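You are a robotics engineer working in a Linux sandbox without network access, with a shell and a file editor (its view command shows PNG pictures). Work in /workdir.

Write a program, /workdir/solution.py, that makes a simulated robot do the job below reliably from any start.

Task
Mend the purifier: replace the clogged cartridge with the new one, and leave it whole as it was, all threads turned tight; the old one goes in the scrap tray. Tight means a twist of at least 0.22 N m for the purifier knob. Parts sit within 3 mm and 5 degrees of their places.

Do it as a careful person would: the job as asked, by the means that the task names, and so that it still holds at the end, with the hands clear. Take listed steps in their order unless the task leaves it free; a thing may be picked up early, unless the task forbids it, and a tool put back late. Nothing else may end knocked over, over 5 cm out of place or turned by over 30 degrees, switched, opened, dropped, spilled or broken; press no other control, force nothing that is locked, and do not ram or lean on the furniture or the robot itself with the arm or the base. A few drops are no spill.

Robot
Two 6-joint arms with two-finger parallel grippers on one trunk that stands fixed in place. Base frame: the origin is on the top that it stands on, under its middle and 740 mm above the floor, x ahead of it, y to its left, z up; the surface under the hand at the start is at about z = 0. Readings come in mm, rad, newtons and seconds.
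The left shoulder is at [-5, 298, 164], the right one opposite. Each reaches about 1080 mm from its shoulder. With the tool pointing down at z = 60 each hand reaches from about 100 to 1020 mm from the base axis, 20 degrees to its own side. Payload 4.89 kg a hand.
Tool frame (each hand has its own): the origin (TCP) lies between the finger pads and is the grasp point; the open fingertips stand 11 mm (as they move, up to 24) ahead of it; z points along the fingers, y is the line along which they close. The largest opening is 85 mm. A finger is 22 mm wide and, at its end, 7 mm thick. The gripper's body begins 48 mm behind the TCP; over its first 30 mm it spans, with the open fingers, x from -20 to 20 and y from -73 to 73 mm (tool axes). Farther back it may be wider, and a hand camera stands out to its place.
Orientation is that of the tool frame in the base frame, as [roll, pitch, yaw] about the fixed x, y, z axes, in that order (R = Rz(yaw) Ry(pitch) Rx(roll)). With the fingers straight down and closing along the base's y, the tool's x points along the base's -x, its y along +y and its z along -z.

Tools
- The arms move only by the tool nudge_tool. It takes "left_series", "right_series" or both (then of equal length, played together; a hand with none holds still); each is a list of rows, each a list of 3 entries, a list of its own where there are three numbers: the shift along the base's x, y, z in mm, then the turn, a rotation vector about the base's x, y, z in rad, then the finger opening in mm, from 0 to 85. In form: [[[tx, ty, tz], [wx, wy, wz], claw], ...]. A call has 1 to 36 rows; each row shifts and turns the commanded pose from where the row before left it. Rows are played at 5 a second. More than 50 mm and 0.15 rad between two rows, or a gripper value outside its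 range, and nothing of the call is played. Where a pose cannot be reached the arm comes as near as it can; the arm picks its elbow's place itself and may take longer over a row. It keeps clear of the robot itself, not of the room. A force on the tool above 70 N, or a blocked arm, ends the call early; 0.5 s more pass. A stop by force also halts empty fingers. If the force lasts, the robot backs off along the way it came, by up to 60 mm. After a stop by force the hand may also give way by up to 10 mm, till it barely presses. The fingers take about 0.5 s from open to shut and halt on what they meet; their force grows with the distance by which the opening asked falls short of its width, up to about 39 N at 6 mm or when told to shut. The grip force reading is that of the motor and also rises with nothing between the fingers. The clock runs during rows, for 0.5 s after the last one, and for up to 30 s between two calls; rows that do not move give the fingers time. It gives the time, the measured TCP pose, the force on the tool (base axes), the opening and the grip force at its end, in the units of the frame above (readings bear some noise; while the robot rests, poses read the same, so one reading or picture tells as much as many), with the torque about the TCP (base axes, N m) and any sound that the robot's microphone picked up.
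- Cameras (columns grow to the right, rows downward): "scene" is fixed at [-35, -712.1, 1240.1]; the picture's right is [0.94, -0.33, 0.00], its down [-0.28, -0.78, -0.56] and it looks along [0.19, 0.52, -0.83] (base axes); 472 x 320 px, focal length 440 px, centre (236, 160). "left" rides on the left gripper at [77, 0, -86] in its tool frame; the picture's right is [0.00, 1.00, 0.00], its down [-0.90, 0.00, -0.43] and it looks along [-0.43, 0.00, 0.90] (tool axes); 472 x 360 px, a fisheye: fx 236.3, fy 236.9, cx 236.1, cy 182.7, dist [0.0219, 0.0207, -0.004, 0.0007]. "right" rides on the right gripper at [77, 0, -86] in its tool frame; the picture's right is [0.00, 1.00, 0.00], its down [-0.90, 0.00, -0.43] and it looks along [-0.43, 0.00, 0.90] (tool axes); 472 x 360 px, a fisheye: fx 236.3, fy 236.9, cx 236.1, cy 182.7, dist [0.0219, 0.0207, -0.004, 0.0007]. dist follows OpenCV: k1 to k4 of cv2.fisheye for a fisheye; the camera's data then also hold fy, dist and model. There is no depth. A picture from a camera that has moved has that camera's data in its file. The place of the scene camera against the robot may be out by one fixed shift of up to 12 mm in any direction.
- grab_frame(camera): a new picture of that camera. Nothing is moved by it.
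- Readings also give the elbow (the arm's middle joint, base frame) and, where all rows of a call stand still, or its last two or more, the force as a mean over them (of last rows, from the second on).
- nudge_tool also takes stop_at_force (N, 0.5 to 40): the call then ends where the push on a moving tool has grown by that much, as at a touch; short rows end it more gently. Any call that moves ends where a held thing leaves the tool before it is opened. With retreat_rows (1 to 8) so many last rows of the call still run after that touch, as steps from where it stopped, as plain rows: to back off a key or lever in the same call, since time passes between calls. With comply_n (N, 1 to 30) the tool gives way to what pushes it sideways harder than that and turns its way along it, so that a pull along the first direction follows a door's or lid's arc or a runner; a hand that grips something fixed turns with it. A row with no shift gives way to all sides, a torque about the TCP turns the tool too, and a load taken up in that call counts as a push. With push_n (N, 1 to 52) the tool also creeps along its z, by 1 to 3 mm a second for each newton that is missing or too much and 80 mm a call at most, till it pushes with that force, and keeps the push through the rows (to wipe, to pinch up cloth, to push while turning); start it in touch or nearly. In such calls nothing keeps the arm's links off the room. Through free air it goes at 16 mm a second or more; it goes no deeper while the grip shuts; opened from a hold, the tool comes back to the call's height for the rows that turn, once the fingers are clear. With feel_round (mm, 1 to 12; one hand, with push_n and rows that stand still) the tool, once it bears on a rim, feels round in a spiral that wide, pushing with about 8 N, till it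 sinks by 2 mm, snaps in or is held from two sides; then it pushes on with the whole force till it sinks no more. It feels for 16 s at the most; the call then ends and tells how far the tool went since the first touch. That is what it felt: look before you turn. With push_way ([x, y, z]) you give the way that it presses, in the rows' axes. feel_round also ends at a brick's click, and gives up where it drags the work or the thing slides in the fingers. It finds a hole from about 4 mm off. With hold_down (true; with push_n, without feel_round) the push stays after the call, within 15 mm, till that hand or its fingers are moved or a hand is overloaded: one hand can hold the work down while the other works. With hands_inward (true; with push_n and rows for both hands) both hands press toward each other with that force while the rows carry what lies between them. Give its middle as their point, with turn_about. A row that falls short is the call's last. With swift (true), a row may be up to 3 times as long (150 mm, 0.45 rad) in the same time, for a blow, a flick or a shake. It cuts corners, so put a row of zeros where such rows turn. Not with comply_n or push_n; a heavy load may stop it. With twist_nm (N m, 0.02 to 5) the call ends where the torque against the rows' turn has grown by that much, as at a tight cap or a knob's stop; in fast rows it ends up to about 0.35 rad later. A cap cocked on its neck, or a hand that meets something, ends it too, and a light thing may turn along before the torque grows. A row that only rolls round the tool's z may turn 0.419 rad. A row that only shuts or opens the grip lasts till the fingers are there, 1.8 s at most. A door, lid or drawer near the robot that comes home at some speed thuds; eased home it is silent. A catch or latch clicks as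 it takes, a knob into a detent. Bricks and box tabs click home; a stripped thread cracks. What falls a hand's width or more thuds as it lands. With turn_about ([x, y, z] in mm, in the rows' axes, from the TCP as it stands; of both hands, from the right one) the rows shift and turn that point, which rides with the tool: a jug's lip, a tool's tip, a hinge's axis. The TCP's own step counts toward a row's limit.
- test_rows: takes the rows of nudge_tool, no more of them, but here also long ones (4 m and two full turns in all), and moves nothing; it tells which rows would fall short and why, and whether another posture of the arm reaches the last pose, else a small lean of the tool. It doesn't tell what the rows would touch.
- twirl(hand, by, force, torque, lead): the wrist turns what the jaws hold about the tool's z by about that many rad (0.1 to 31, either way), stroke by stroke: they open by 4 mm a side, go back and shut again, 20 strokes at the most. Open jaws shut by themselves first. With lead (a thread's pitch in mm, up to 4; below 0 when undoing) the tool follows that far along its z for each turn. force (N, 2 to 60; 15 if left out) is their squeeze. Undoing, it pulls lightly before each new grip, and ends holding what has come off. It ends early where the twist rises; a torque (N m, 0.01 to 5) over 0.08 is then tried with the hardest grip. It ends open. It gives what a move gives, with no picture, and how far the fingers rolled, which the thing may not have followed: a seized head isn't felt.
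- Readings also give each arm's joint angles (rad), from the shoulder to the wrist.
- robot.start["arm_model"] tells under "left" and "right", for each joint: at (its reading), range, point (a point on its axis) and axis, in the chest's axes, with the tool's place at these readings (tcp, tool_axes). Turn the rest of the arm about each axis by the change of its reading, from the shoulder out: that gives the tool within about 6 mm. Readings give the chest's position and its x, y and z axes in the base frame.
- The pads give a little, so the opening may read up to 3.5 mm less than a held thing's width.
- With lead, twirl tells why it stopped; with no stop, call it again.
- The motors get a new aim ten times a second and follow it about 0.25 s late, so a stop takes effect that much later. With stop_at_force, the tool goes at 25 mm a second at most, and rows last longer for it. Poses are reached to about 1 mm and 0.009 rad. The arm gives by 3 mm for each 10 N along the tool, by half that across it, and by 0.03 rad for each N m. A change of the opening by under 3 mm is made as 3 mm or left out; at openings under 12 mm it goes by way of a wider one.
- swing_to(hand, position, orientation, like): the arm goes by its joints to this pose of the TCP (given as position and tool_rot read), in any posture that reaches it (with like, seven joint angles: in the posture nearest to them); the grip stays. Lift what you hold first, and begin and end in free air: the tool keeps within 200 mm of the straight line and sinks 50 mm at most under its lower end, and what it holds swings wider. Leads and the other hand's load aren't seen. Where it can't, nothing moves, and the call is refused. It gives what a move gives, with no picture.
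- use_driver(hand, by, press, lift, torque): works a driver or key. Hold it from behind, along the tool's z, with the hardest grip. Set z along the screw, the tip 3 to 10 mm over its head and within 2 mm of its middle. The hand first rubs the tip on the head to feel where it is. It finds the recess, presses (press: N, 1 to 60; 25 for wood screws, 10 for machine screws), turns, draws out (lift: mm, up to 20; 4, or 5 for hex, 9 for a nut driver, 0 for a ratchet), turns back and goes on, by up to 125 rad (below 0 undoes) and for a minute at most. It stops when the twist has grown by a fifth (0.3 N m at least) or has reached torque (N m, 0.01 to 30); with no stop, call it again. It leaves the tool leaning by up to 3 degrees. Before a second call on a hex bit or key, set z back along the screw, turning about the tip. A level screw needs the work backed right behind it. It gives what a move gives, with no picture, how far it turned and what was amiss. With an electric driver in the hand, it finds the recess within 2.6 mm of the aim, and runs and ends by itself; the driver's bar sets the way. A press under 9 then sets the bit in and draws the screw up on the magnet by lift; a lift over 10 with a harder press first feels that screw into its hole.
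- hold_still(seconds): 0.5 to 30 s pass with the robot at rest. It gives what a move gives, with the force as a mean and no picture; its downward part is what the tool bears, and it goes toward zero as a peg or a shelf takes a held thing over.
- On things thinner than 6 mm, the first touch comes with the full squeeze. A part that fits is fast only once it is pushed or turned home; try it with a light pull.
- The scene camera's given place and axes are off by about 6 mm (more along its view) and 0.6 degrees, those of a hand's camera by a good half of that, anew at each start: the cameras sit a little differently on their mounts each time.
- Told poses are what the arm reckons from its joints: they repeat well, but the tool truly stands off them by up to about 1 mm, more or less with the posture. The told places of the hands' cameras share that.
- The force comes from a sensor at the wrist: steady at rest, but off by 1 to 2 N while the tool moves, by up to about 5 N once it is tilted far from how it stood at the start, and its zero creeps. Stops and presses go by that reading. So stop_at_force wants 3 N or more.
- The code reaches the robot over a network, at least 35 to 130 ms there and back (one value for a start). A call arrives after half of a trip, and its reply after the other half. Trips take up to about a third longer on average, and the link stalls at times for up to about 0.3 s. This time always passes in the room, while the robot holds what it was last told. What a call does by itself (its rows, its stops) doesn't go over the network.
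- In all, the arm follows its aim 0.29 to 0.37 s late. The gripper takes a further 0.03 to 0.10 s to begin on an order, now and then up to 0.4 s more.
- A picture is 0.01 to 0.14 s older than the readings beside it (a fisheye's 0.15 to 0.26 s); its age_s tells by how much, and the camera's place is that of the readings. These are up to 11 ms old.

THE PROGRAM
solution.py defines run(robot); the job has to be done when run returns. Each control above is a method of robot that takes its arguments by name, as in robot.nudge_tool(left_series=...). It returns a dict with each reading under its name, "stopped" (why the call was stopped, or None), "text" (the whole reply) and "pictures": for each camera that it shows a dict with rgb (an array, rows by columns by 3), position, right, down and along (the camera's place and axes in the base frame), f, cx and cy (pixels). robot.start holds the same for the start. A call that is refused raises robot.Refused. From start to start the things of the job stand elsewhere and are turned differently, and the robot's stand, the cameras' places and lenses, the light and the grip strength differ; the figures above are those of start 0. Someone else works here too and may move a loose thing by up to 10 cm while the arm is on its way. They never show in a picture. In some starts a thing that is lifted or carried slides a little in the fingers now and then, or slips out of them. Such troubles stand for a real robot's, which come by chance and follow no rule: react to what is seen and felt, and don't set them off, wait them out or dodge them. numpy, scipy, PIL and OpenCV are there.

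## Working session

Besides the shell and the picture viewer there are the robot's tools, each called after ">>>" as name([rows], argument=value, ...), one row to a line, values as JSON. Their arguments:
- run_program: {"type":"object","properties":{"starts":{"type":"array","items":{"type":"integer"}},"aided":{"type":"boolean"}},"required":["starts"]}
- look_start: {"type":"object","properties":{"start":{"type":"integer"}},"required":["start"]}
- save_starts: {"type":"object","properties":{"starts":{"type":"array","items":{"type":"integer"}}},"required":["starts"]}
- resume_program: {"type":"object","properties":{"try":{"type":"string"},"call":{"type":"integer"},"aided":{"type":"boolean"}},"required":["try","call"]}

Start 0 reads:
time: 0.0
left_position: [561.0, 3.3, 378.3]
left_tool_rot: [-3.141, 0.0, -3.14]
left_contact_force: [0.0, -0.3, -0.1]
left_ft_torque: [0.04, 0.0, 0.0]
left_grip_width: 85.1
left_gripper_force: 0.0
left_joint angles: [0.487, 0.361, 0.0, 1.058, 1.419, 1.571, 0.489]
left_elbow: [190.0, 343.0, 561.9]
right_position: [462.7, -424.1, 383.3]
right_tool_rot: [-3.141, 0.0, -3.14]
right_contact_force: [-0.1, 0.0, 0.0]
right_ft_torque: [0.0, -0.01, 0.0]
right_grip_width: 85.1
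right_gripper_force: 0.1
right_joint angles: [-0.349, -0.26, 0.0, 1.702, 1.442, 1.571, -0.351]
right_elbow: [-40.0, -376.0, 575.1]
chest position: [0.0, 0.1, 164.0]
chest axes: [[1.0, 0.0004, 0.0], [-0.0004, 1.0, 0.0], [0.0, 0.0, 1.0]]
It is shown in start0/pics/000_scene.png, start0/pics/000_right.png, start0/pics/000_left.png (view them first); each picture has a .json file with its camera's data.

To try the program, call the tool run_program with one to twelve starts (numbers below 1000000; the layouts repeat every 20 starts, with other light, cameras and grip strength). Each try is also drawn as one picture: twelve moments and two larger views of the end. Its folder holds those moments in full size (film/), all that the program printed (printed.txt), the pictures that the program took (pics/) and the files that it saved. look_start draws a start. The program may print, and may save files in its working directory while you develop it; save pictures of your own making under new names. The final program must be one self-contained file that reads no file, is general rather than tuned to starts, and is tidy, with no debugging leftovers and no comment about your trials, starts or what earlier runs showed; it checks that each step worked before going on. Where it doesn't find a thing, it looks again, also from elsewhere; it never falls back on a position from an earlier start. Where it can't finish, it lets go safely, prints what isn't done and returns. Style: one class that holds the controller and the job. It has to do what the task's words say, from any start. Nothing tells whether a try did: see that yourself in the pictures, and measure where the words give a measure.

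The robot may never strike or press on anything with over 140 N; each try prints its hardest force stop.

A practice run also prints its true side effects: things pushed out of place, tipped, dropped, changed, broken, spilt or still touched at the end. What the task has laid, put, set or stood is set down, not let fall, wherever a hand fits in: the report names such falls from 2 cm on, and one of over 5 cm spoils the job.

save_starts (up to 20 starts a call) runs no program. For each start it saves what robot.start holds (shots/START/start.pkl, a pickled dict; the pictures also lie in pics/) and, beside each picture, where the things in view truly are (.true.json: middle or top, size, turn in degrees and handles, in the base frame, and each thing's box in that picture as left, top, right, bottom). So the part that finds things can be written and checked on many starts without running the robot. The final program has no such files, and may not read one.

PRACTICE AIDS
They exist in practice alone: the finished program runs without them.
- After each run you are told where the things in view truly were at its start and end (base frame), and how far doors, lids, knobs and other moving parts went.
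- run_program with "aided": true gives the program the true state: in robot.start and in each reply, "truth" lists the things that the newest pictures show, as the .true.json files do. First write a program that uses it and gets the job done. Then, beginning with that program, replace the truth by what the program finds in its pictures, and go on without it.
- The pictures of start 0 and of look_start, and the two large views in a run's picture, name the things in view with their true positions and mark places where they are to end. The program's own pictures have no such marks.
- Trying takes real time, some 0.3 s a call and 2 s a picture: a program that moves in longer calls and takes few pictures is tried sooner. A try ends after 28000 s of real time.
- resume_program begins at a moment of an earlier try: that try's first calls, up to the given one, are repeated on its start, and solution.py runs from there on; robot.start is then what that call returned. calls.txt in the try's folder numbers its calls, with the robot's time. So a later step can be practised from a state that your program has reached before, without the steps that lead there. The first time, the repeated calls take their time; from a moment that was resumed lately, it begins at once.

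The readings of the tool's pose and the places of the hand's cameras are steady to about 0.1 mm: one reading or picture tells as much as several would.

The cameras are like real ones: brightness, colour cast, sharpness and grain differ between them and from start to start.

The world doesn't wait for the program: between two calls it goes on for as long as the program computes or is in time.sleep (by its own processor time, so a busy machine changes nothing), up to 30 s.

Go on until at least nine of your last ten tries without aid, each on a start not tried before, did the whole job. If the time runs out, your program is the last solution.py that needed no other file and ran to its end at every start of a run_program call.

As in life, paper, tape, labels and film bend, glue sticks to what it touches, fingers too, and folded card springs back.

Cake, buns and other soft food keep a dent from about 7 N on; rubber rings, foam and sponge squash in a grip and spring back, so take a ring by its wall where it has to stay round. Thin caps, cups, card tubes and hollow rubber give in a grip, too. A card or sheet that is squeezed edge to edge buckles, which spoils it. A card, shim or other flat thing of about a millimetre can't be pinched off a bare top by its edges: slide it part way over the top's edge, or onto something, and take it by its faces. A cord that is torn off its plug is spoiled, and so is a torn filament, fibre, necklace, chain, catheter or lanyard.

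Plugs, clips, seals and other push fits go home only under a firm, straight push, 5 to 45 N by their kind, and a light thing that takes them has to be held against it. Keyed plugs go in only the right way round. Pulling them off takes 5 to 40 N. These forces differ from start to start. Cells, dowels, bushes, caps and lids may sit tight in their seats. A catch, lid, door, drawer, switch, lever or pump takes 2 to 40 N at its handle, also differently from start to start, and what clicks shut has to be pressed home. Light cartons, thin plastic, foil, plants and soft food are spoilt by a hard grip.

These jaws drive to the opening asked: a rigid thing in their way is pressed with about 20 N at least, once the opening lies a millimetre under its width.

```bash
cd /workdir; ls -laR . | head -50; cat start0/pics/*.json; nproc; free -g; python3 -c "import cv2, scipy, numpy; print(cv2.__version__, scipy.__version__, numpy.__version__)"; pip list 2>/dev/null
```

```text
.:
total 16
drwxr-xr-x  4 agent agent 4096 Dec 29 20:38 .
drwxr-xr-x 22 root  root  4096 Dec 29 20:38 ..
drwxr-xr-x  2 agent agent 4096 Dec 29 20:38 pics
drwxr-xr-x  3 agent agent 4096 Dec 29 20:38 start0

./pics:
total 8
drwxr-xr-x 2 agent agent 4096 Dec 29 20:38 .
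drwxr-xr-x 4 agent agent 4096 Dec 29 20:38 ..

./start0:
total 12
drwxr-xr-x 3 agent agent 4096 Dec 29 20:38 .
drwxr-xr-x 4 agent agent 4096 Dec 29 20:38 ..
drwxr-xr-x 2 agent agent 4096 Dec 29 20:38 pics

./start0/pics:
total 732
drwxr-xr-x 2 agent agent   4096 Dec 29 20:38 .
drwxr-xr-x 3 agent agent   4096 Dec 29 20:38 ..
-rw-r--r-- 1 agent agent    266 Jan  1  1970 000_left.json
-rw-r--r-- 1 agent agent 232530 Jan  1  1970 000_left.png
-rw-r--r-- 1 agent agent    270 Jan  1  1970 000_right.json
-rw-r--r-- 1 agent agent 240202 Jan  1  1970 000_right.png
-rw-r--r-- 1 agent agent    196 Jan  1  1970 000_scene.json
-rw-r--r-- 1 agent agent 251848 Jan  1  1970 000_scene.png
{"position": [483.5, 2.9, 465.0], "right": [-0.0018, 1.0, -0.0017], "down": [0.9034, 0.0023, 0.4287], "along": [0.4287, -0.0006, -0.9034], "f": 236.3, "cx": 236.1, "cy": 182.7, "fy": 236.9, "dist": [0.0219, 0.0207, -0.004, 0.0007], "model": "fisheye", "age_s": 0.22}{"position": [386.2, -424.2, 469.9], "right": [-0.0019, 1.0, -0.0015], "down": [0.9031, 0.0023, 0.4294], "along": [0.4294, -0.0006, -0.9031], "f": 236.3, "cx": 236.1, "cy": 182.7, "fy": 236.9, "dist": [0.0219, 0.0207, -0.004, 0.0007], "model": "fisheye", "age_s": 0.257}{"position": [-35.0, -712.1, 1240.1], "right": [0.9428, -0.3332, 0.0], "down": [-0.277, -0.7836, -0.5561], "along": [0.1853, 0.5243, -0.8311], "f": 439.6, "cx": 236.0, "cy": 160.0, "age_s": 0.089}2
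               total        used        free      shared  buff/cache   available
Mem:               3           0           3           0           0           3
Swap:              0           0           0
4.12.0 1.16.1 2.3.5
```

View /workdir/start0/pics/000_scene.png

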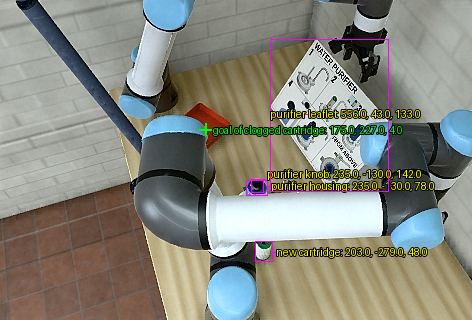

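View /workdir/start0/pics/000_right.png

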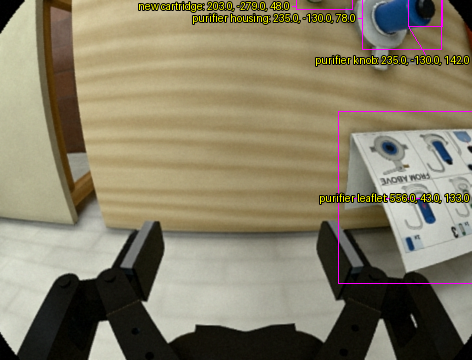

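View /workdir/start0/pics/000_left.png

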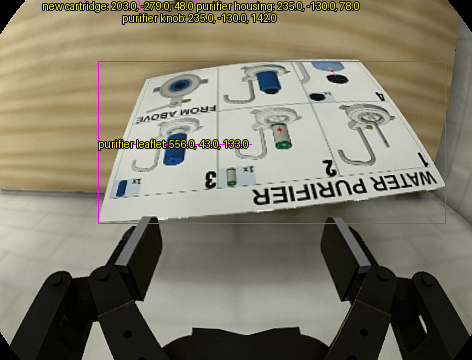

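>>> save_starts(starts=[0,1,2,3,4,5,6,7,8,9,10,11,12,13,14,15,16,17,18,19])

```text
shots/0: start.pkl, pics/000_scene.true.json, pics/000_right.true.json, pics/000_left.true.json
shots/1: start.pkl, pics/000_scene.true.json, pics/000_right.true.json, pics/000_left.true.json
shots/2: start.pkl, pics/000_scene.true.json, pics/000_right.true.json, pics/000_left.true.json
shots/3: start.pkl, pics/000_scene.true.json, pics/000_right.true.json, pics/000_left.true.json
shots/4: start.pkl, pics/000_scene.true.json, pics/000_right.true.json, pics/000_left.true.json
shots/5: start.pkl, pics/000_scene.true.json, pics/000_right.true.json, pics/000_left.true.json
shots/6: start.pkl, pics/000_scene.true.json, pics/000_right.true.json, pics/000_left.true.json
shots/7: start.pkl, pics/000_scene.true.json, pics/000_right.true.json, pics/000_left.true.json
shots/8: start.pkl, pics/000_scene.true.json, pics/000_right.true.json, pics/000_left.true.json
shots/9: start.pkl, pics/000_scene.true.json, pics/000_right.true.json, pics/000_left.true.json
shots/10: start.pkl, pics/000_scene.true.json, pics/000_right.true.json, pics/000_left.true.json
shots/11: start.pkl, pics/000_scene.true.json, pics/000_right.true.json, pics/000_left.true.json
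shots/12: start.pkl, pics/000_scene.true.json, pics/000_right.true.json, pics/000_left.true.json
shots/13: start.pkl, pics/000_scene.true.json, pics/000_right.true.json, pics/000_left.true.json
shots/14: start.pkl, pics/000_scene.true.json, pics/000_right.true.json, pics/000_left.true.json
shots/15: start.pkl, pics/000_scene.true.json, pics/000_right.true.json, pics/000_left.true.json
shots/16: start.pkl, pics/000_scene.true.json, pics/000_right.true.json, pics/000_left.true.json
shots/17: start.pkl, pics/000_scene.true.json, pics/000_right.true.json, pics/000_left.true.json
shots/18: start.pkl, pics/000_scene.true.json, pics/000_right.true.json, pics/000_left.true.json
shots/19: start.pkl, pics/000_scene.true.json, pics/000_right.true.json, pics/000_left.true.json
```

```bash
cd /workdir; ls -R shots/0; for f in shots/0/pics/*.true.json; do echo $f; cat $f; echo; done; python3 -c "
import pickle
d=pickle.load(open('shots/0/start.pkl','rb'))
for k,v in d.items():
    if k=='pictures':
        for c,p in v.items(): print(c,{a:(b if a!='rgb' else b.shape) for a,b in p.items()})
    else: print(k,v)
"
```

```text
shots/0:
pics
start.pkl

shots/0/pics:
000_left.json
000_left.png
000_left.true.json
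000_right.json
000_right.png
000_right.true.json
000_scene.json
000_scene.png
000_scene.true.json
shots/0/pics/000_left.true.json
{"time_s": 0.0, "things": [{"name": "new cartridge", "centre": [203.0, -279.0, 48.0], "size": [42.0, 42.0, 95.0], "yaw": 102.0, "tilt": 0, "foot_top_z": [0.0, 95.0], "box": [42, -88, 128, -15]}, {"name": "purifier housing", "centre": [235.0, -130.0, 78.0], "size": [58.0, 58.0, 108.0], "yaw": -90.0, "tilt": 0, "foot_top_z": [24.0, 132.0], "box": [108, -99, 192, -27]}, {"name": "purifier knob", "centre": [235.0, -130.0, 142.0], "size": [36.0, 36.0, 20.0], "yaw": -90.0, "tilt": 0, "foot_top_z": [132.0, 152.0], "box": [122, -95, 161, -69]}, {"name": "scrap tray", "top": [175.0, 227.0, 4.0], "size": [140.0, 120.0], "yaw": 120.0}, {"name": "purifier leaflet", "centre": [556.0, 43.0, 133.0], "size": [420.0, 193.0, 265.0], "yaw": -83.0, "tilt": 0, "foot_top_z": [0.0, 265.0], "box": [98, 61, 445, 223]}]}
shots/0/pics/000_right.true.json
{"time_s": 0.0, "things": [{"name": "new cartridge", "centre": [203.0, -279.0, 48.0], "size": [42.0, 42.0, 95.0], "yaw": 102.0, "tilt": 0, "foot_top_z": [0.0, 95.0], "box": [296, -41, 352, 9]}, {"name": "purifier housing", "centre": [235.0, -130.0, 78.0], "size": [58.0, 58.0, 108.0], "yaw": -90.0, "tilt": 0, "foot_top_z": [24.0, 132.0], "box": [362, -25, 441, 49]}, {"name": "purifier knob", "centre": [235.0, -130.0, 142.0], "size": [36.0, 36.0, 20.0], "yaw": -90.0, "tilt": 0, "foot_top_z": [132.0, 152.0], "box": [408, -10, 442, 26]}, {"name": "scrap tray", "top": [175.0, 227.0, 4.0], "size": [140.0, 120.0], "yaw": 120.0}, {"name": "purifier leaflet", "centre": [556.0, 43.0, 133.0], "size": [420.0, 193.0, 265.0], "yaw": -83.0, "tilt": 0, "foot_top_z": [0.0, 265.0], "box": [338, 111, 517, 283]}]}
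shots/0/pics/000_scene.true.json
{"time_s": 0.0, "things": [{"name": "new cartridge", "centre": [203.0, -279.0, 48.0], "size": [42.0, 42.0, 95.0], "yaw": 102.0, "tilt": 0, "foot_top_z": [0.0, 95.0], "box": [255, 241, 272, 261]}, {"name": "purifier housing", "centre": [235.0, -130.0, 78.0], "size": [58.0, 58.0, 108.0], "yaw": -90.0, "tilt": 0, "foot_top_z": [24.0, 132.0], "box": [246, 180, 267, 195]}, {"name": "purifier knob", "centre": [235.0, -130.0, 142.0], "size": [36.0, 36.0, 20.0], "yaw": -90.0, "tilt": 0, "foot_top_z": [132.0, 152.0], "box": [251, 179, 263, 192]}, {"name": "scrap tray", "top": [175.0, 227.0, 4.0], "size": [140.0, 120.0], "yaw": 120.0}, {"name": "purifier leaflet", "centre": [556.0, 43.0, 133.0], "size": [420.0, 193.0, 265.0], "yaw": -83.0, "tilt": 0, "foot_top_z": [0.0, 265.0], "box": [270, 39, 388, 191]}]}
stopped None
text time: 0.0
left_position: [561.0, 3.3, 378.3]
left_tool_rot: [-3.141, 0.0, -3.14]
left_contact_force: [0.0, -0.3, -0.1]
left_ft_torque: [0.04, 0.0, 0.0]
left_grip_width: 85.1
left_gripper_force: 0.0
left_joint angles: [0.487, 0.361, 0.0, 1.058, 1.419, 1.571, 0.489]
left_elbow: [190.0, 343.0, 561.9]
right_position: [462.7, -424.1, 383.3]
right_tool_rot: [-3.141, 0.0, -3.14]
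right_contact_force: [-0.1, 0.0, 0.0]
right_ft_torque: [0.0, -0.01, 0.0]
right_grip_width: 85.1
right_gripper_force: 0.1
right_joint angles: [-0.349, -0.26, 0.0, 1.702, 1.442, 1.571, -0.351]
right_elbow: [-40.0, -376.0, 575.1]
chest position: [0.0, 0.1, 164.0]
chest axes: [[1.0, 0.0004, 0.0], [-0.0004, 1.0, 0.0], [0.0, 0.0, 1.0]]
time 0.0
left_position [561.0, 3.3, 378.3]
left_tool_rot [-3.141, 0.0, -3.14]
left_contact_force [0.0, -0.3, -0.1]
left_ft_torque [0.04, 0.0, 0.0]
left_grip_width 85.1
left_gripper_force 0.0
left_joint angles [0.487, 0.361, 0.0, 1.058, 1.419, 1.571, 0.489]
left_elbow [190.0, 343.0, 561.9]
right_position [462.7, -424.1, 383.3]
right_tool_rot [-3.141, 0.0, -3.14]
right_contact_force [-0.1, 0.0, 0.0]
right_ft_torque [0.0, -0.01, 0.0]
right_grip_width 85.1
right_gripper_force 0.1
right_joint angles [-0.349, -0.26, 0.0, 1.702, 1.442, 1.571, -0.351]
right_elbow [-40.0, -376.0, 575.1]
chest position [0.0, 0.1, 164.0]
chest axes [[1.0, 0.0004, 0.0], [-0.0004, 1.0, 0.0], [0.0, 0.0, 1.0]]
scene {'position': array([ -35. , -712.1, 1240.1]), 'right': array([ 0.9428, -0.3332,  0.    ]), 'down': array([-0.277 , -0.7836, -0.5561]), 'along': array([ 0.1853,  0.5243, -0.8311]), 'f': 439.6, 'cx': 236.0, 'cy': 160.0, 'age_s': 0.089, 'rgb': (320, 472, 3)}
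right {'position': array([ 386.2, -424.2,  469.9]), 'right': array([-0.0019,  1.    , -0.0015]), 'down': array([0.9031, 0.0023, 0.4294]), 'along': array([ 4.294e-01, -6.000e-04, -9.031e-01]), 'f': 236.3, 'cx': 236.1, 'cy': 182.7, 'fy': 236.9, 'dist': array([ 0.0219,  0.0207, -0.004 ,  0.0007]), 'model': 'fisheye', 'age_s': 0.257, 'rgb': (360, 472, 3)}
left {'position': array([483.5,   2.9, 465. ]), 'right': array([-0.0018,  1.    , -0.0017]), 'down': array([0.9034, 0.0023, 0.4287]), 'along': array([ 4.287e-01, -6.000e-04, -9.034e-01]), 'f': 236.3, 'cx': 236.1, 'cy': 182.7, 'fy': 236.9, 'dist': array([ 0.0219,  0.0207, -0.004 ,  0.0007]), 'model': 'fisheye', 'age_s': 0.22, 'rgb': (360, 472, 3)}
arm_model {'left': {'at': [0.48695, 0.36181, 0.00017, 1.05784, 1.4193, 1.57027, 0.48869], 'range': [[-2.96706, 2.96706], [-1.65806, 1.95477], [0.0, 0.0], [0.03491, 2.86234], [-1.15192, 4.76475], [-2.96706, 2.96706], [-3.05433, 3.05433]], 'point': [[60.0, 420.0, 0.0], [-4.6, 298.0, 0.0], [-4.6, 298.0, 0.0], [189.7, 343.4, 397.5], [532.2, 162.1, 456.5], [472.7, 49.8, 456.5], [561.1, 3.0, 356.5]], 'axis': [[0.0, 0.0, -1.0], [0.4679, 0.8838, 0.0], [0.0, 0.0, 0.0], [0.4679, 0.8838, 0.0], [-0.4679, -0.8838, 0.0], [0.8838, -0.4679, -0.0004], [0.0006, 0.0003, 1.0]], 'slides': [False, False, False, False, False, False, False], 'tcp': [561.0, 3.0, 214.4], 'tool_axes': [[-1.0, -0.0017, 0.0006], [-0.0017, 1.0, -0.0003], [-0.0006, -0.0003, -1.0]]}, 'right': {'at': [-0.34994, -0.2597, 0.0, 1.70117, 1.44164, 1.57097, -0.35133], 'range': [[-2.96706, 2.96706], [-1.65806, 1.95477], [0.0, 0.0], [0.03491, 2.86234], [-1.15192, 4.76475], [-2.96706, 2.96706], [-3.05433, 3.05433]], 'point': [[60.0, -420.0, 0.0], [107.3, -290.4, 0.0], [107.3, -290.4, 0.0], [-40.1, -376.0, 410.8], [325.0, -509.3, 461.4], [368.6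, -390.0, 461.4], [462.5, -424.3, 361.4]], 'axis': [[0.0, 0.0, 1.0], [0.3428, 0.9394, 0.0], [0.0, 0.0, 0.0], [0.3428, 0.9394, 0.0], [-0.3428, -0.9394, 0.0], [-0.9394, 0.3428, -0.0002], [0.0001, -0.0002, -1.0]], 'slides': [False, False, False, False, False, False, False], 'tcp': [462.5, -424.3, 219.3], 'tool_axes': [[-1.0, -0.0014, -0.0001], [-0.0014, 1.0, -0.0002], [0.0001, -0.0002, -1.0]]}}
```

```bash
cd /workdir; python3 -c "
import json,pickle
for s in range(20):
    d=pickle.load(open(f'shots/{s}/start.pkl','rb'))
    print(s,d['left_position'],d['right_position'],d['chest position'],d['chest axes'][0], d['pictures']['scene']['position'])
    seen={}
    for c in ['scene','left','right']:
        for t in json.load(open(f'shots/{s}/pics/000_{c}.true.json'))['things']:
            seen[t['name']]=t
    for n,t in seen.items():
        print('    ',n,t.get('centre',t.get('top')),t['size'],t['yaw'],t.get('foot_top_z'),{k:v for k,v in t.items() if k not in('name','centre','top','size','yaw','foot_top_z','box')})
"
python3 -c "
from PIL import Image
for c in ['scene','left','right']:
  W=472;H=320 if c=='scene' else 360
  im=Image.new('RGB',(W*4,H*5))
  for s in range(20):
    im.paste(Image.open(f'shots/{s}/pics/000_{c}.png'),((s%4)*W,(s//4)*H))
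  im.save(f'/tmp/m_{c}.png')
"
```

```text
0 [561.0, 3.3, 378.3] [462.7, -424.1, 383.3] [0.0, 0.1, 164.0] [1.0, 0.0004, 0.0] [ -35.  -712.1 1240.1]
     new cartridge [203.0, -279.0, 48.0] [42.0, 42.0, 95.0] 102.0 [0.0, 95.0] {'tilt': 0}
     purifier housing [235.0, -130.0, 78.0] [58.0, 58.0, 108.0] -90.0 [24.0, 132.0] {'tilt': 0}
     purifier knob [235.0, -130.0, 142.0] [36.0, 36.0, 20.0] -90.0 [132.0, 152.0] {'tilt': 0}
     scrap tray [175.0, 227.0, 4.0] [140.0, 120.0] 120.0 None {}
     purifier leaflet [556.0, 43.0, 133.0] [420.0, 193.0, 265.0] -83.0 [0.0, 265.0] {'tilt': 0}
1 [468.2, -76.2, 425.1] [342.3, -493.0, 412.5] [0.1, -0.1, 164.1] [1.0, 0.0004, 0.0] [-88.8  17.7 830. ]
     new cartridge [223.0, -220.0, 48.0] [42.0, 42.0, 95.0] -175.0 [0.0, 95.0] {'tilt': 0}
     purifier housing [185.0, -130.0, 78.0] [58.0, 58.0, 108.0] -90.0 [24.0, 132.0] {'tilt': 0}
     purifier knob [185.0, -130.0, 142.0] [36.0, 36.0, 20.0] -90.0 [132.0, 152.0] {'tilt': 0}
     scrap tray [161.0, 109.0, 4.0] [140.0, 120.0] 53.0 None {}
     purifier leaflet [478.0, 140.0, 133.0] [420.0, 193.0, 265.0] -108.0 [0.0, 265.0] {'tilt': 0}
2 [464.4, 100.5, 368.4] [456.3, -326.8, 381.0] [-0.1, -0.1, 164.0] [1.0, 0.0, 0.0] [ -48.6  -18.1 1041.6]
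     new cartridge [337.0, -324.0, 48.0] [42.0, 42.0, 95.0] -69.0 [0.0, 95.0] {'tilt': 0}
     purifier housing [235.0, -80.0, 78.0] [58.0, 58.0, 108.0] -90.0 [24.0, 132.0] {'tilt': 0}
     purifier knob [235.0, -80.0, 142.0] [36.0, 36.0, 20.0] -90.0 [132.0, 152.0] {'tilt': 0}
     scrap tray [299.0, 278.0, 15.0] [150.0, 130.0, 30.0] -90.0 [0.0, 30.0] {'tilt': 0}
     purifier leaflet [514.0, 156.0, 133.0] [420.0, 193.0, 265.0] -89.0 [0.0, 265.0] {'tilt': 0}
3 [459.6, 118.9, 417.7] [490.8, -270.8, 373.8] [-0.1, 0.1, 163.9] [1.0, 0.0, 0.0] [ 132.6 -474.8  903.8]
     new cartridge [294.0, -176.0, 48.0] [42.0, 42.0, 95.0] 86.0 [0.0, 95.0] {'tilt': 0}
     purifier housing [235.0, -80.0, 78.0] [58.0, 58.0, 108.0] -90.0 [24.0, 132.0] {'tilt': 0}
     purifier knob [235.0, -80.0, 142.0] [36.0, 36.0, 20.0] -90.0 [132.0, 152.0] {'tilt': 0}
     scrap tray [215.0, 195.0, 4.0] [140.0, 120.0] 122.0 None {}
     purifier leaflet [536.0, -34.0, 133.0] [420.0, 193.0, 265.0] -71.0 [0.0, 265.0] {'tilt': 0}
4 [553.1, -91.2, 342.7] [491.2, -589.4, 434.0] [-0.0, -0.0, 164.1] [1.0, 0.0004, 0.0] [-97.4 -24.6 825.1]
     new cartridge [198.0, -412.0, 48.0] [42.0, 42.0, 95.0] 36.0 [0.0, 95.0] {'tilt': 0}
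     purifier housing [235.0, -130.0, 78.0] [58.0, 58.0, 108.0] -90.0 [24.0, 132.0] {'tilt': 0}
     purifier knob [235.0, -130.0, 142.0] [36.0, 36.0, 20.0] -90.0 [132.0, 152.0] {'tilt': 0}
     scrap tray [312.0, 156.0, 4.0] [140.0, 120.0] 93.0 None {}
     purifier leaflet [555.0, 18.0, 133.0] [420.0, 193.0, 265.0] -90.0 [0.0, 265.0] {'tilt': 0}
5 [453.7, 140.5, 390.9] [545.2, -324.3, 395.3] [0.0, -0.0, 164.0] [1.0, 0.0004, 0.0] [   3.  -749.7  675.5]
     new cartridge [166.0, -200.0, 48.0] [42.0, 42.0, 95.0] -126.0 [0.0, 95.0] {'tilt': 0}
     purifier housing [285.0, -80.0, 78.0] [58.0, 58.0, 108.0] -90.0 [24.0, 132.0] {'tilt': 0}
     purifier knob [285.0, -80.0, 142.0] [36.0, 36.0, 20.0] -90.0 [132.0, 152.0] {'tilt': 0}
     scrap tray [283.0, 277.0, 15.0] [150.0, 130.0, 30.0] -109.0 [0.0, 30.0] {'tilt': 0}
     purifier leaflet [658.0, 3.0, 133.0] [420.0, 193.0, 265.0] -88.0 [0.0, 265.0] {'tilt': 0}
6 [511.2, 230.9, 427.4] [594.6, -332.7, 341.7] [0.1, -0.0, 164.0] [1.0, 0.0004, 0.0] [ 36.6 419.8 937.3]
     new cartridge [205.0, -169.0, 48.0] [42.0, 42.0, 95.0] -97.0 [0.0, 95.0] {'tilt': 0}
     purifier housing [285.0, -30.0, 78.0] [58.0, 58.0, 108.0] -90.0 [24.0, 132.0] {'tilt': 0}
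     purifier knob [285.0, -30.0, 142.0] [36.0, 36.0, 20.0] -90.0 [132.0, 152.0] {'tilt': 0}
     scrap tray [219.0, 173.0, 4.0] [140.0, 120.0] 78.0 None {}
     purifier leaflet [547.0, 19.0, 133.0] [420.0, 193.0, 265.0] -100.0 [0.0, 265.0] {'tilt': 0}
7 [457.2, 127.8, 411.9] [483.4, -285.8, 425.9] [0.0, -0.1, 163.9] [1.0, 0.0, 0.0] [  96.5 -694.2  738.8]
     new cartridge [265.0, -168.0, 48.0] [42.0, 42.0, 95.0] -91.0 [0.0, 95.0] {'tilt': 0}
     purifier housing [185.0, -80.0, 78.0] [58.0, 58.0, 108.0] -90.0 [24.0, 132.0] {'tilt': 0}
     purifier knob [185.0, -80.0, 142.0] [36.0, 36.0, 20.0] -90.0 [132.0, 152.0] {'tilt': 0}
     scrap tray [201.0, 283.0, 4.0] [140.0, 120.0] 81.0 None {}
     purifier leaflet [543.0, 2.0, 133.0] [420.0, 193.0, 265.0] -86.0 [0.0, 265.0] {'tilt': 0}
8 [473.4, -30.2, 407.7] [426.4, -465.1, 425.1] [-0.0, 0.0, 164.0] [1.0, 0.0004, 0.0] [-89.2 -24.9 831.6]
     new cartridge [186.0, -401.0, 48.0] [42.0, 42.0, 95.0] 67.0 [0.0, 95.0] {'tilt': 0}
     purifier housing [285.0, -130.0, 78.0] [58.0, 58.0, 108.0] -90.0 [24.0, 132.0] {'tilt': 0}
     purifier knob [285.0, -130.0, 142.0] [36.0, 36.0, 20.0] -90.0 [132.0, 152.0] {'tilt': 0}
     scrap tray [252.0, 232.0, 4.0] [140.0, 120.0] 86.0 None {}
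     purifier leaflet [629.0, 45.0, 133.0] [420.0, 193.0, 265.0] -103.0 [0.0, 265.0] {'tilt': 0}
9 [513.4, 225.1, 342.5] [534.2, -171.6, 357.5] [-0.0, 0.0, 164.1] [1.0, 0.0, 0.0] [-90.8  13.3 827.6]
     new cartridge [137.0, -231.0, 48.0] [42.0, 42.0, 95.0] -102.0 [0.0, 95.0] {'tilt': 0}
     purifier housing [285.0, -30.0, 78.0] [58.0, 58.0, 108.0] -90.0 [24.0, 132.0] {'tilt': 0}
     purifier knob [285.0, -30.0, 142.0] [36.0, 36.0, 20.0] -90.0 [132.0, 152.0] {'tilt': 0}
     scrap tray [263.0, 345.0, 15.0] [150.0, 130.0, 30.0] -94.0 [0.0, 30.0] {'tilt': 0}
     purifier leaflet [546.0, 215.0, 133.0] [420.0, 193.0, 265.0] -83.0 [0.0, 265.0] {'tilt': 0}
10 [559.4, -42.8, 339.0] [537.5, -466.1, 416.6] [0.1, 0.2, 163.8] [1.0, 0.0, 0.0] [ -28.2 -234.6 1108.1]
     new cartridge [275.0, -368.0, 48.0] [42.0, 42.0, 95.0] -115.0 [0.0, 95.0] {'tilt': 0}
     purifier housing [185.0, -80.0, 78.0] [58.0, 58.0, 108.0] -90.0 [24.0, 132.0] {'tilt': 0}
     purifier knob [185.0, -80.0, 142.0] [36.0, 36.0, 20.0] -90.0 [132.0, 152.0] {'tilt': 0}
     scrap tray [186.0, 185.0, 4.0] [140.0, 120.0] 88.0 None {}
     purifier leaflet [539.0, 3.0, 133.0] [420.0, 193.0, 265.0] -88.0 [0.0, 265.0] {'tilt': 0}
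11 [557.6, 59.5, 355.0] [415.7, -430.9, 400.0] [0.1, 0.1, 164.1] [1.0, 0.0004, 0.0] [-111.3  -41.9 1385.2]
     new cartridge [230.0, -283.0, 48.0] [42.0, 42.0, 95.0] -125.0 [0.0, 95.0] {'tilt': 0}
     purifier housing [285.0, -130.0, 78.0] [58.0, 58.0, 108.0] -90.0 [24.0, 132.0] {'tilt': 0}
     purifier knob [285.0, -130.0, 142.0] [36.0, 36.0, 20.0] -90.0 [132.0, 152.0] {'tilt': 0}
     scrap tray [237.0, 196.0, 4.0] [140.0, 120.0] 122.0 None {}
     purifier leaflet [577.0, 72.0, 133.0] [420.0, 193.0, 265.0] -87.0 [0.0, 265.0] {'tilt': 0}
12 [473.5, 36.0, 391.0] [455.1, -328.0, 435.2] [-0.1, 0.1, 164.0] [1.0, 0.0, 0.0] [ -96.4   65.9 1077.6]
     new cartridge [234.0, -283.0, 48.0] [42.0, 42.0, 95.0] -175.0 [0.0, 95.0] {'tilt': 0}
     purifier housing [285.0, -80.0, 78.0] [58.0, 58.0, 108.0] -90.0 [24.0, 132.0] {'tilt': 0}
     purifier knob [285.0, -80.0, 142.0] [36.0, 36.0, 20.0] -90.0 [132.0, 152.0] {'tilt': 0}
     scrap tray [190.0, 171.0, 4.0] [140.0, 120.0] 119.0 None {}
     purifier leaflet [553.0, 214.0, 133.0] [420.0, 193.0, 265.0] -89.0 [0.0, 265.0] {'tilt': 0}
13 [560.8, 7.3, 377.4] [561.5, -517.0, 369.8] [-0.2, -0.0, 164.1] [1.0, 0.0004, 0.0] [-122.2    3.7 1113.4]
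     new cartridge [219.0, -254.0, 48.0] [42.0, 42.0, 95.0] 116.0 [0.0, 95.0] {'tilt': 0}
     purifier housing [285.0, -130.0, 78.0] [58.0, 58.0, 108.0] -90.0 [24.0, 132.0] {'tilt': 0}
     purifier knob [285.0, -130.0, 142.0] [36.0, 36.0, 20.0] -90.0 [132.0, 152.0] {'tilt': 0}
     scrap tray [201.0, 235.0, 4.0] [140.0, 120.0] 61.0 None {}
     purifier leaflet [577.0, 60.0, 133.0] [420.0, 193.0, 265.0] -99.0 [0.0, 265.0] {'tilt': 0}
14 [580.6, 156.2, 339.4] [503.6, -338.0, 350.4] [-0.0, 0.0, 164.1] [1.0, 0.0004, 0.0] [-236.5  -10.3 1372.3]
     new cartridge [283.0, -309.0, 48.0] [42.0, 42.0, 95.0] -128.0 [0.0, 95.0] {'tilt': 0}
     purifier housing [285.0, -80.0, 78.0] [58.0, 58.0, 108.0] -90.0 [24.0, 132.0] {'tilt': 0}
     purifier knob [285.0, -80.0, 142.0] [36.0, 36.0, 20.0] -90.0 [132.0, 152.0] {'tilt': 0}
     scrap tray [192.0, 277.0, 4.0] [140.0, 120.0] 121.0 None {}
     purifier leaflet [578.0, 74.0, 133.0] [420.0, 193.0, 265.0] -69.0 [0.0, 265.0] {'tilt': 0}
15 [631.4, 325.7, 338.7] [518.5, -215.1, 350.2] [-0.0, -0.1, 163.9] [1.0, 0.0, 0.0] [ 117.1    6.8 1053.9]
     new cartridge [283.0, -180.0, 48.0] [42.0, 42.0, 95.0] -168.0 [0.0, 95.0] {'tilt': 0}
     purifier housing [285.0, -30.0, 78.0] [58.0, 58.0, 108.0] -90.0 [24.0, 132.0] {'tilt': 0}
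     purifier knob [285.0, -30.0, 142.0] [36.0, 36.0, 20.0] -90.0 [132.0, 152.0] {'tilt': 0}
     scrap tray [243.0, 283.0, 4.0] [140.0, 120.0] 92.0 None {}
     purifier leaflet [657.0, 219.0, 133.0] [420.0, 193.0, 265.0] -89.0 [0.0, 265.0] {'tilt': 0}
16 [535.9, 165.7, 366.0] [480.1, -290.3, 423.9] [-0.1, 0.1, 164.1] [1.0, 0.0, 0.0] [-776.5 -653.   638. ]
     new cartridge [253.0, -313.0, 48.0] [42.0, 42.0, 95.0] 12.0 [0.0, 95.0] {'tilt': 0}
     purifier housing [285.0, -30.0, 78.0] [58.0, 58.0, 108.0] -90.0 [24.0, 132.0] {'tilt': 0}
     purifier knob [285.0, -30.0, 142.0] [36.0, 36.0, 20.0] -90.0 [132.0, 152.0] {'tilt': 0}
     scrap tray [171.0, 214.0, 4.0] [140.0, 120.0] 125.0 None {}
     purifier leaflet [595.0, 182.0, 133.0] [420.0, 193.0, 265.0] -102.0 [0.0, 265.0] {'tilt': 0}
17 [463.1, 104.9, 365.6] [513.2, -282.1, 365.5] [0.1, 0.1, 164.0] [1.0, 0.0, 0.0] [ -84.4  -86.7 1073.9]
     new cartridge [237.0, -257.0, 48.0] [42.0, 42.0, 95.0] 96.0 [0.0, 95.0] {'tilt': 0}
     purifier housing [235.0, -80.0, 78.0] [58.0, 58.0, 108.0] -90.0 [24.0, 132.0] {'tilt': 0}
     purifier knob [235.0, -80.0, 142.0] [36.0, 36.0, 20.0] -90.0 [132.0, 152.0] {'tilt': 0}
     scrap tray [123.0, 264.0, 4.0] [140.0, 120.0] 108.0 None {}
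     purifier leaflet [500.0, -5.0, 133.0] [420.0, 193.0, 265.0] -101.0 [0.0, 265.0] {'tilt': 0}
18 [472.7, 44.4, 394.5] [443.8, -343.2, 411.8] [0.0, -0.1, 164.1] [1.0, 0.0, 0.0] [-372.8 -769.  1480.3]
     new cartridge [354.0, -332.0, 48.0] [42.0, 42.0, 95.0] 79.0 [0.0, 95.0] {'tilt': 0}
     purifier housing [285.0, -80.0, 78.0] [58.0, 58.0, 108.0] -90.0 [24.0, 132.0] {'tilt': 0}
     purifier knob [285.0, -80.0, 142.0] [36.0, 36.0, 20.0] -90.0 [132.0, 152.0] {'tilt': 0}
     scrap tray [282.0, 206.0, 4.0] [140.0, 120.0] 61.0 None {}
     purifier leaflet [588.0, 83.0, 133.0] [420.0, 193.0, 265.0] -88.0 [0.0, 265.0] {'tilt': 0}
19 [465.2, 94.8, 405.0] [563.8, -445.2, 363.6] [-0.1, -0.0, 164.0] [1.0, 0.0, 0.0] [ -86.6  124.9 1107. ]
     new cartridge [214.0, -357.0, 48.0] [42.0, 42.0, 95.0] -82.0 [0.0, 95.0] {'tilt': 0}
     purifier housing [235.0, -30.0, 78.0] [58.0, 58.0, 108.0] -90.0 [24.0, 132.0] {'tilt': 0}
     purifier knob [235.0, -30.0, 142.0] [36.0, 36.0, 20.0] -90.0 [132.0, 152.0] {'tilt': 0}
     scrap tray [247.0, 175.0, 4.0] [140.0, 120.0] 62.0 None {}
     purifier leaflet [544.0, 236.0, 133.0] [420.0, 193.0, 265.0] -89.0 [0.0, 265.0] {'tilt': 0}
```

View /tmp/m_scene.png

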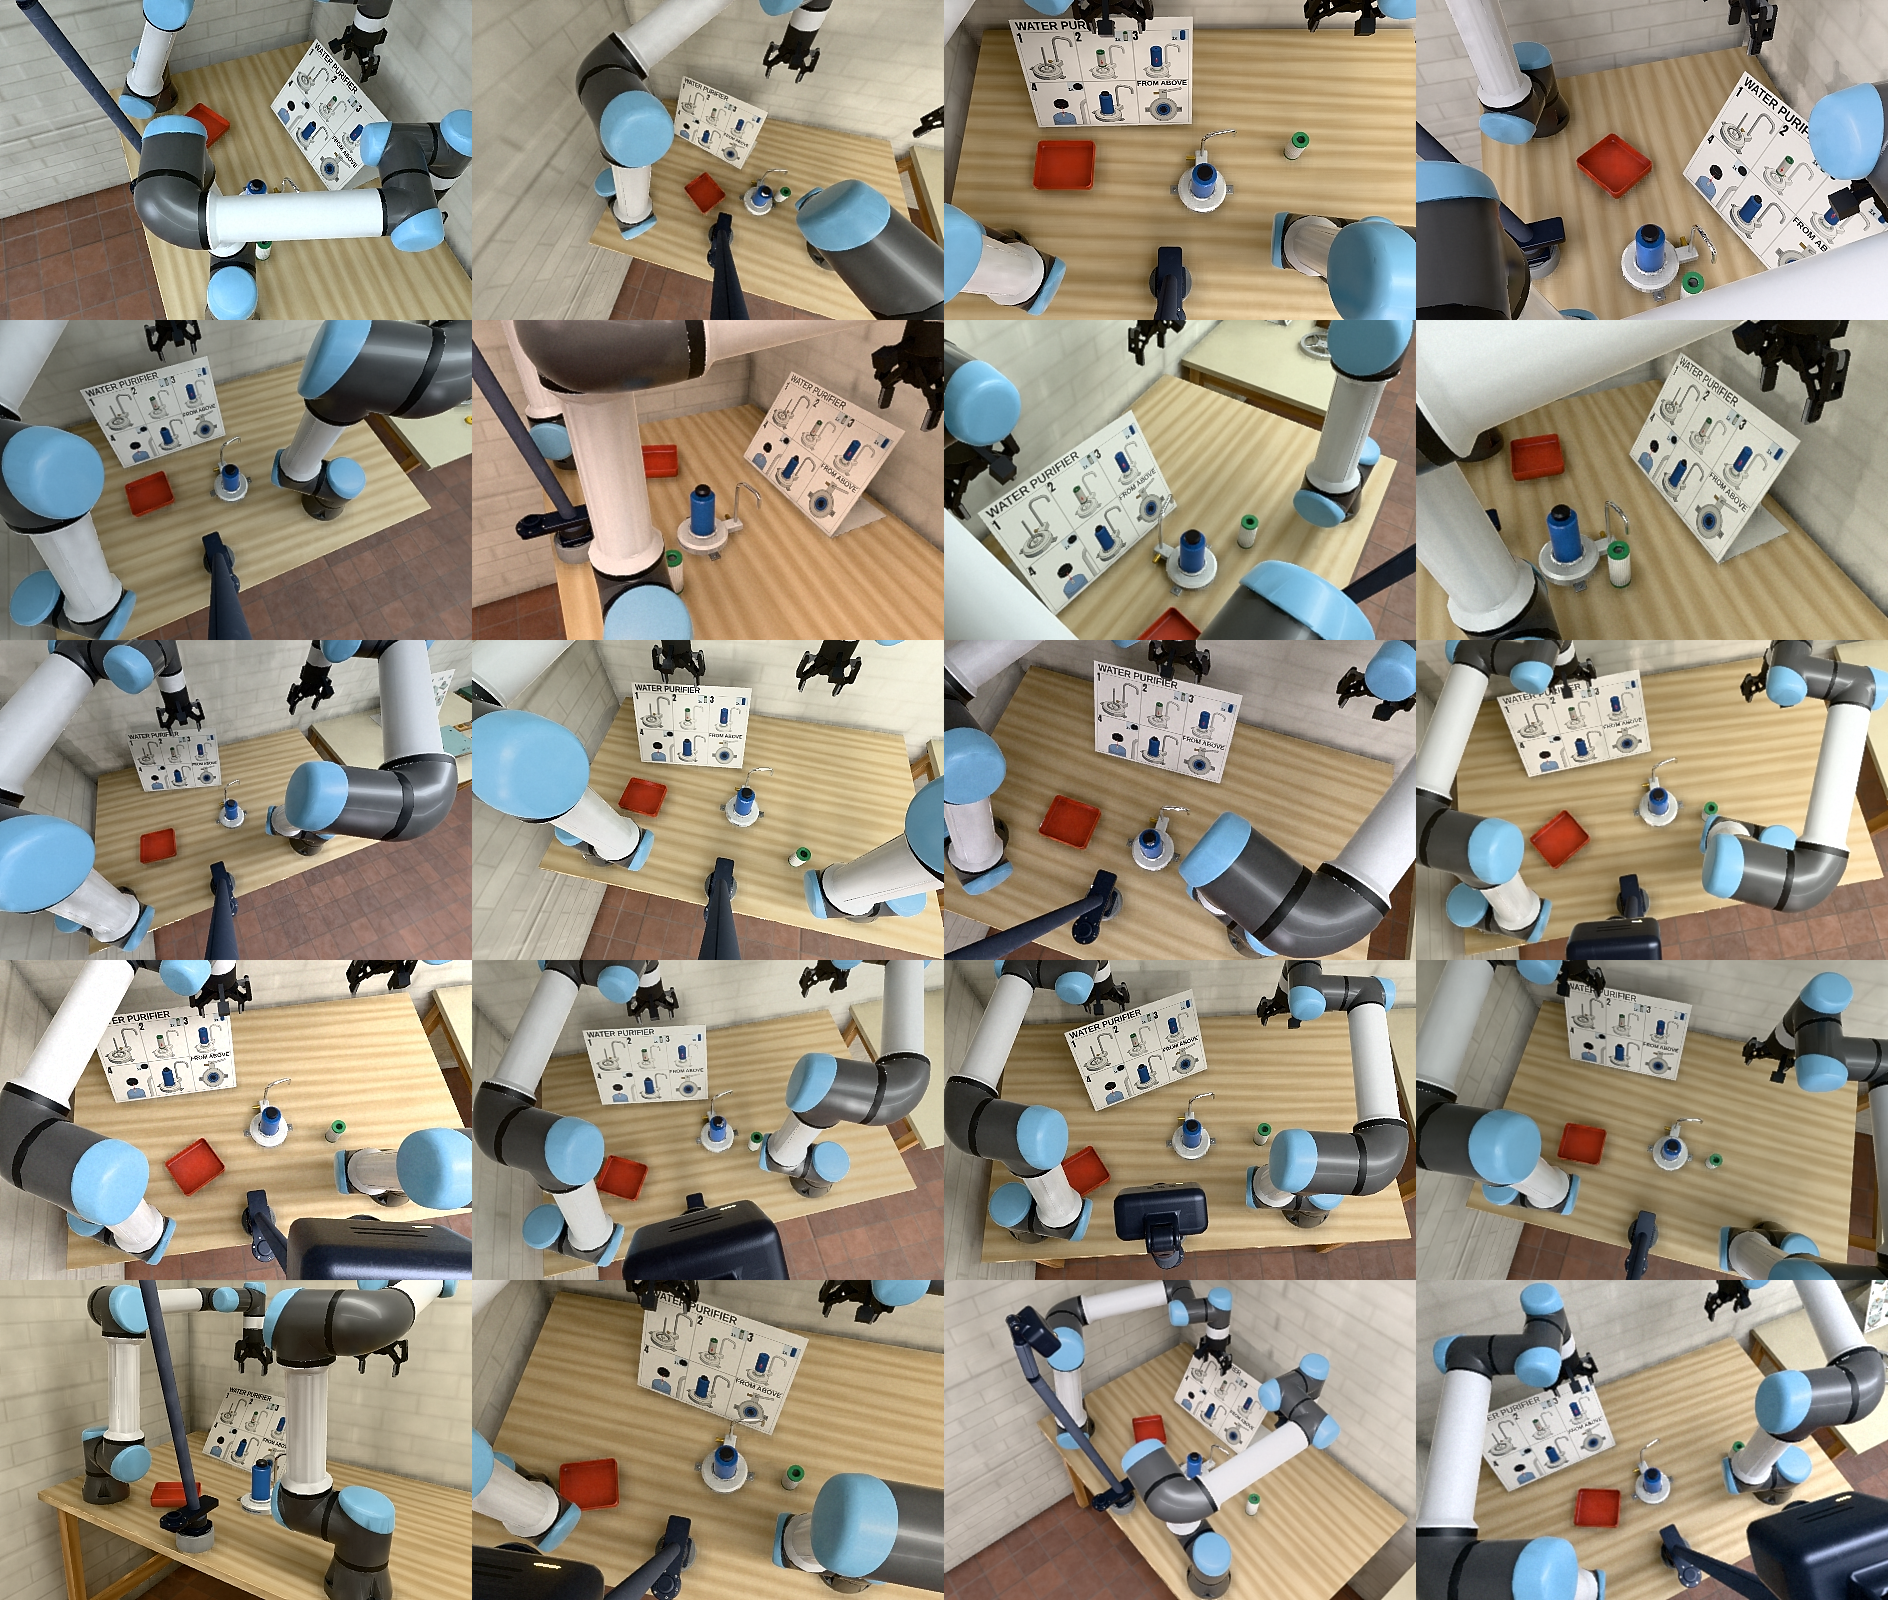

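```bash
cd /workdir; python3 -c "
from PIL import Image
im=Image.new('RGB',(1800,1300))
im.paste(Image.open('shots/2/pics/000_scene.png').crop((50,0,270,140)).resize((1100,700),Image.LANCZOS),(0,0))
im.paste(Image.open('shots/7/pics/000_scene.png').crop((100,160,240,300)).resize((700,700),Image.LANCZOS),(1100,0))
im.paste(Image.open('shots/5/pics/000_scene.png').crop((170,140,320,290)).resize((600,600),Image.LANCZOS),(0,700))
im.paste(Image.open('shots/3/pics/000_scene.png').crop((180,200,320,320)).resize((700,600),Image.LANCZOS),(600,700))
im.save('/tmp/z.png')
"
```

```text
(no output)
```

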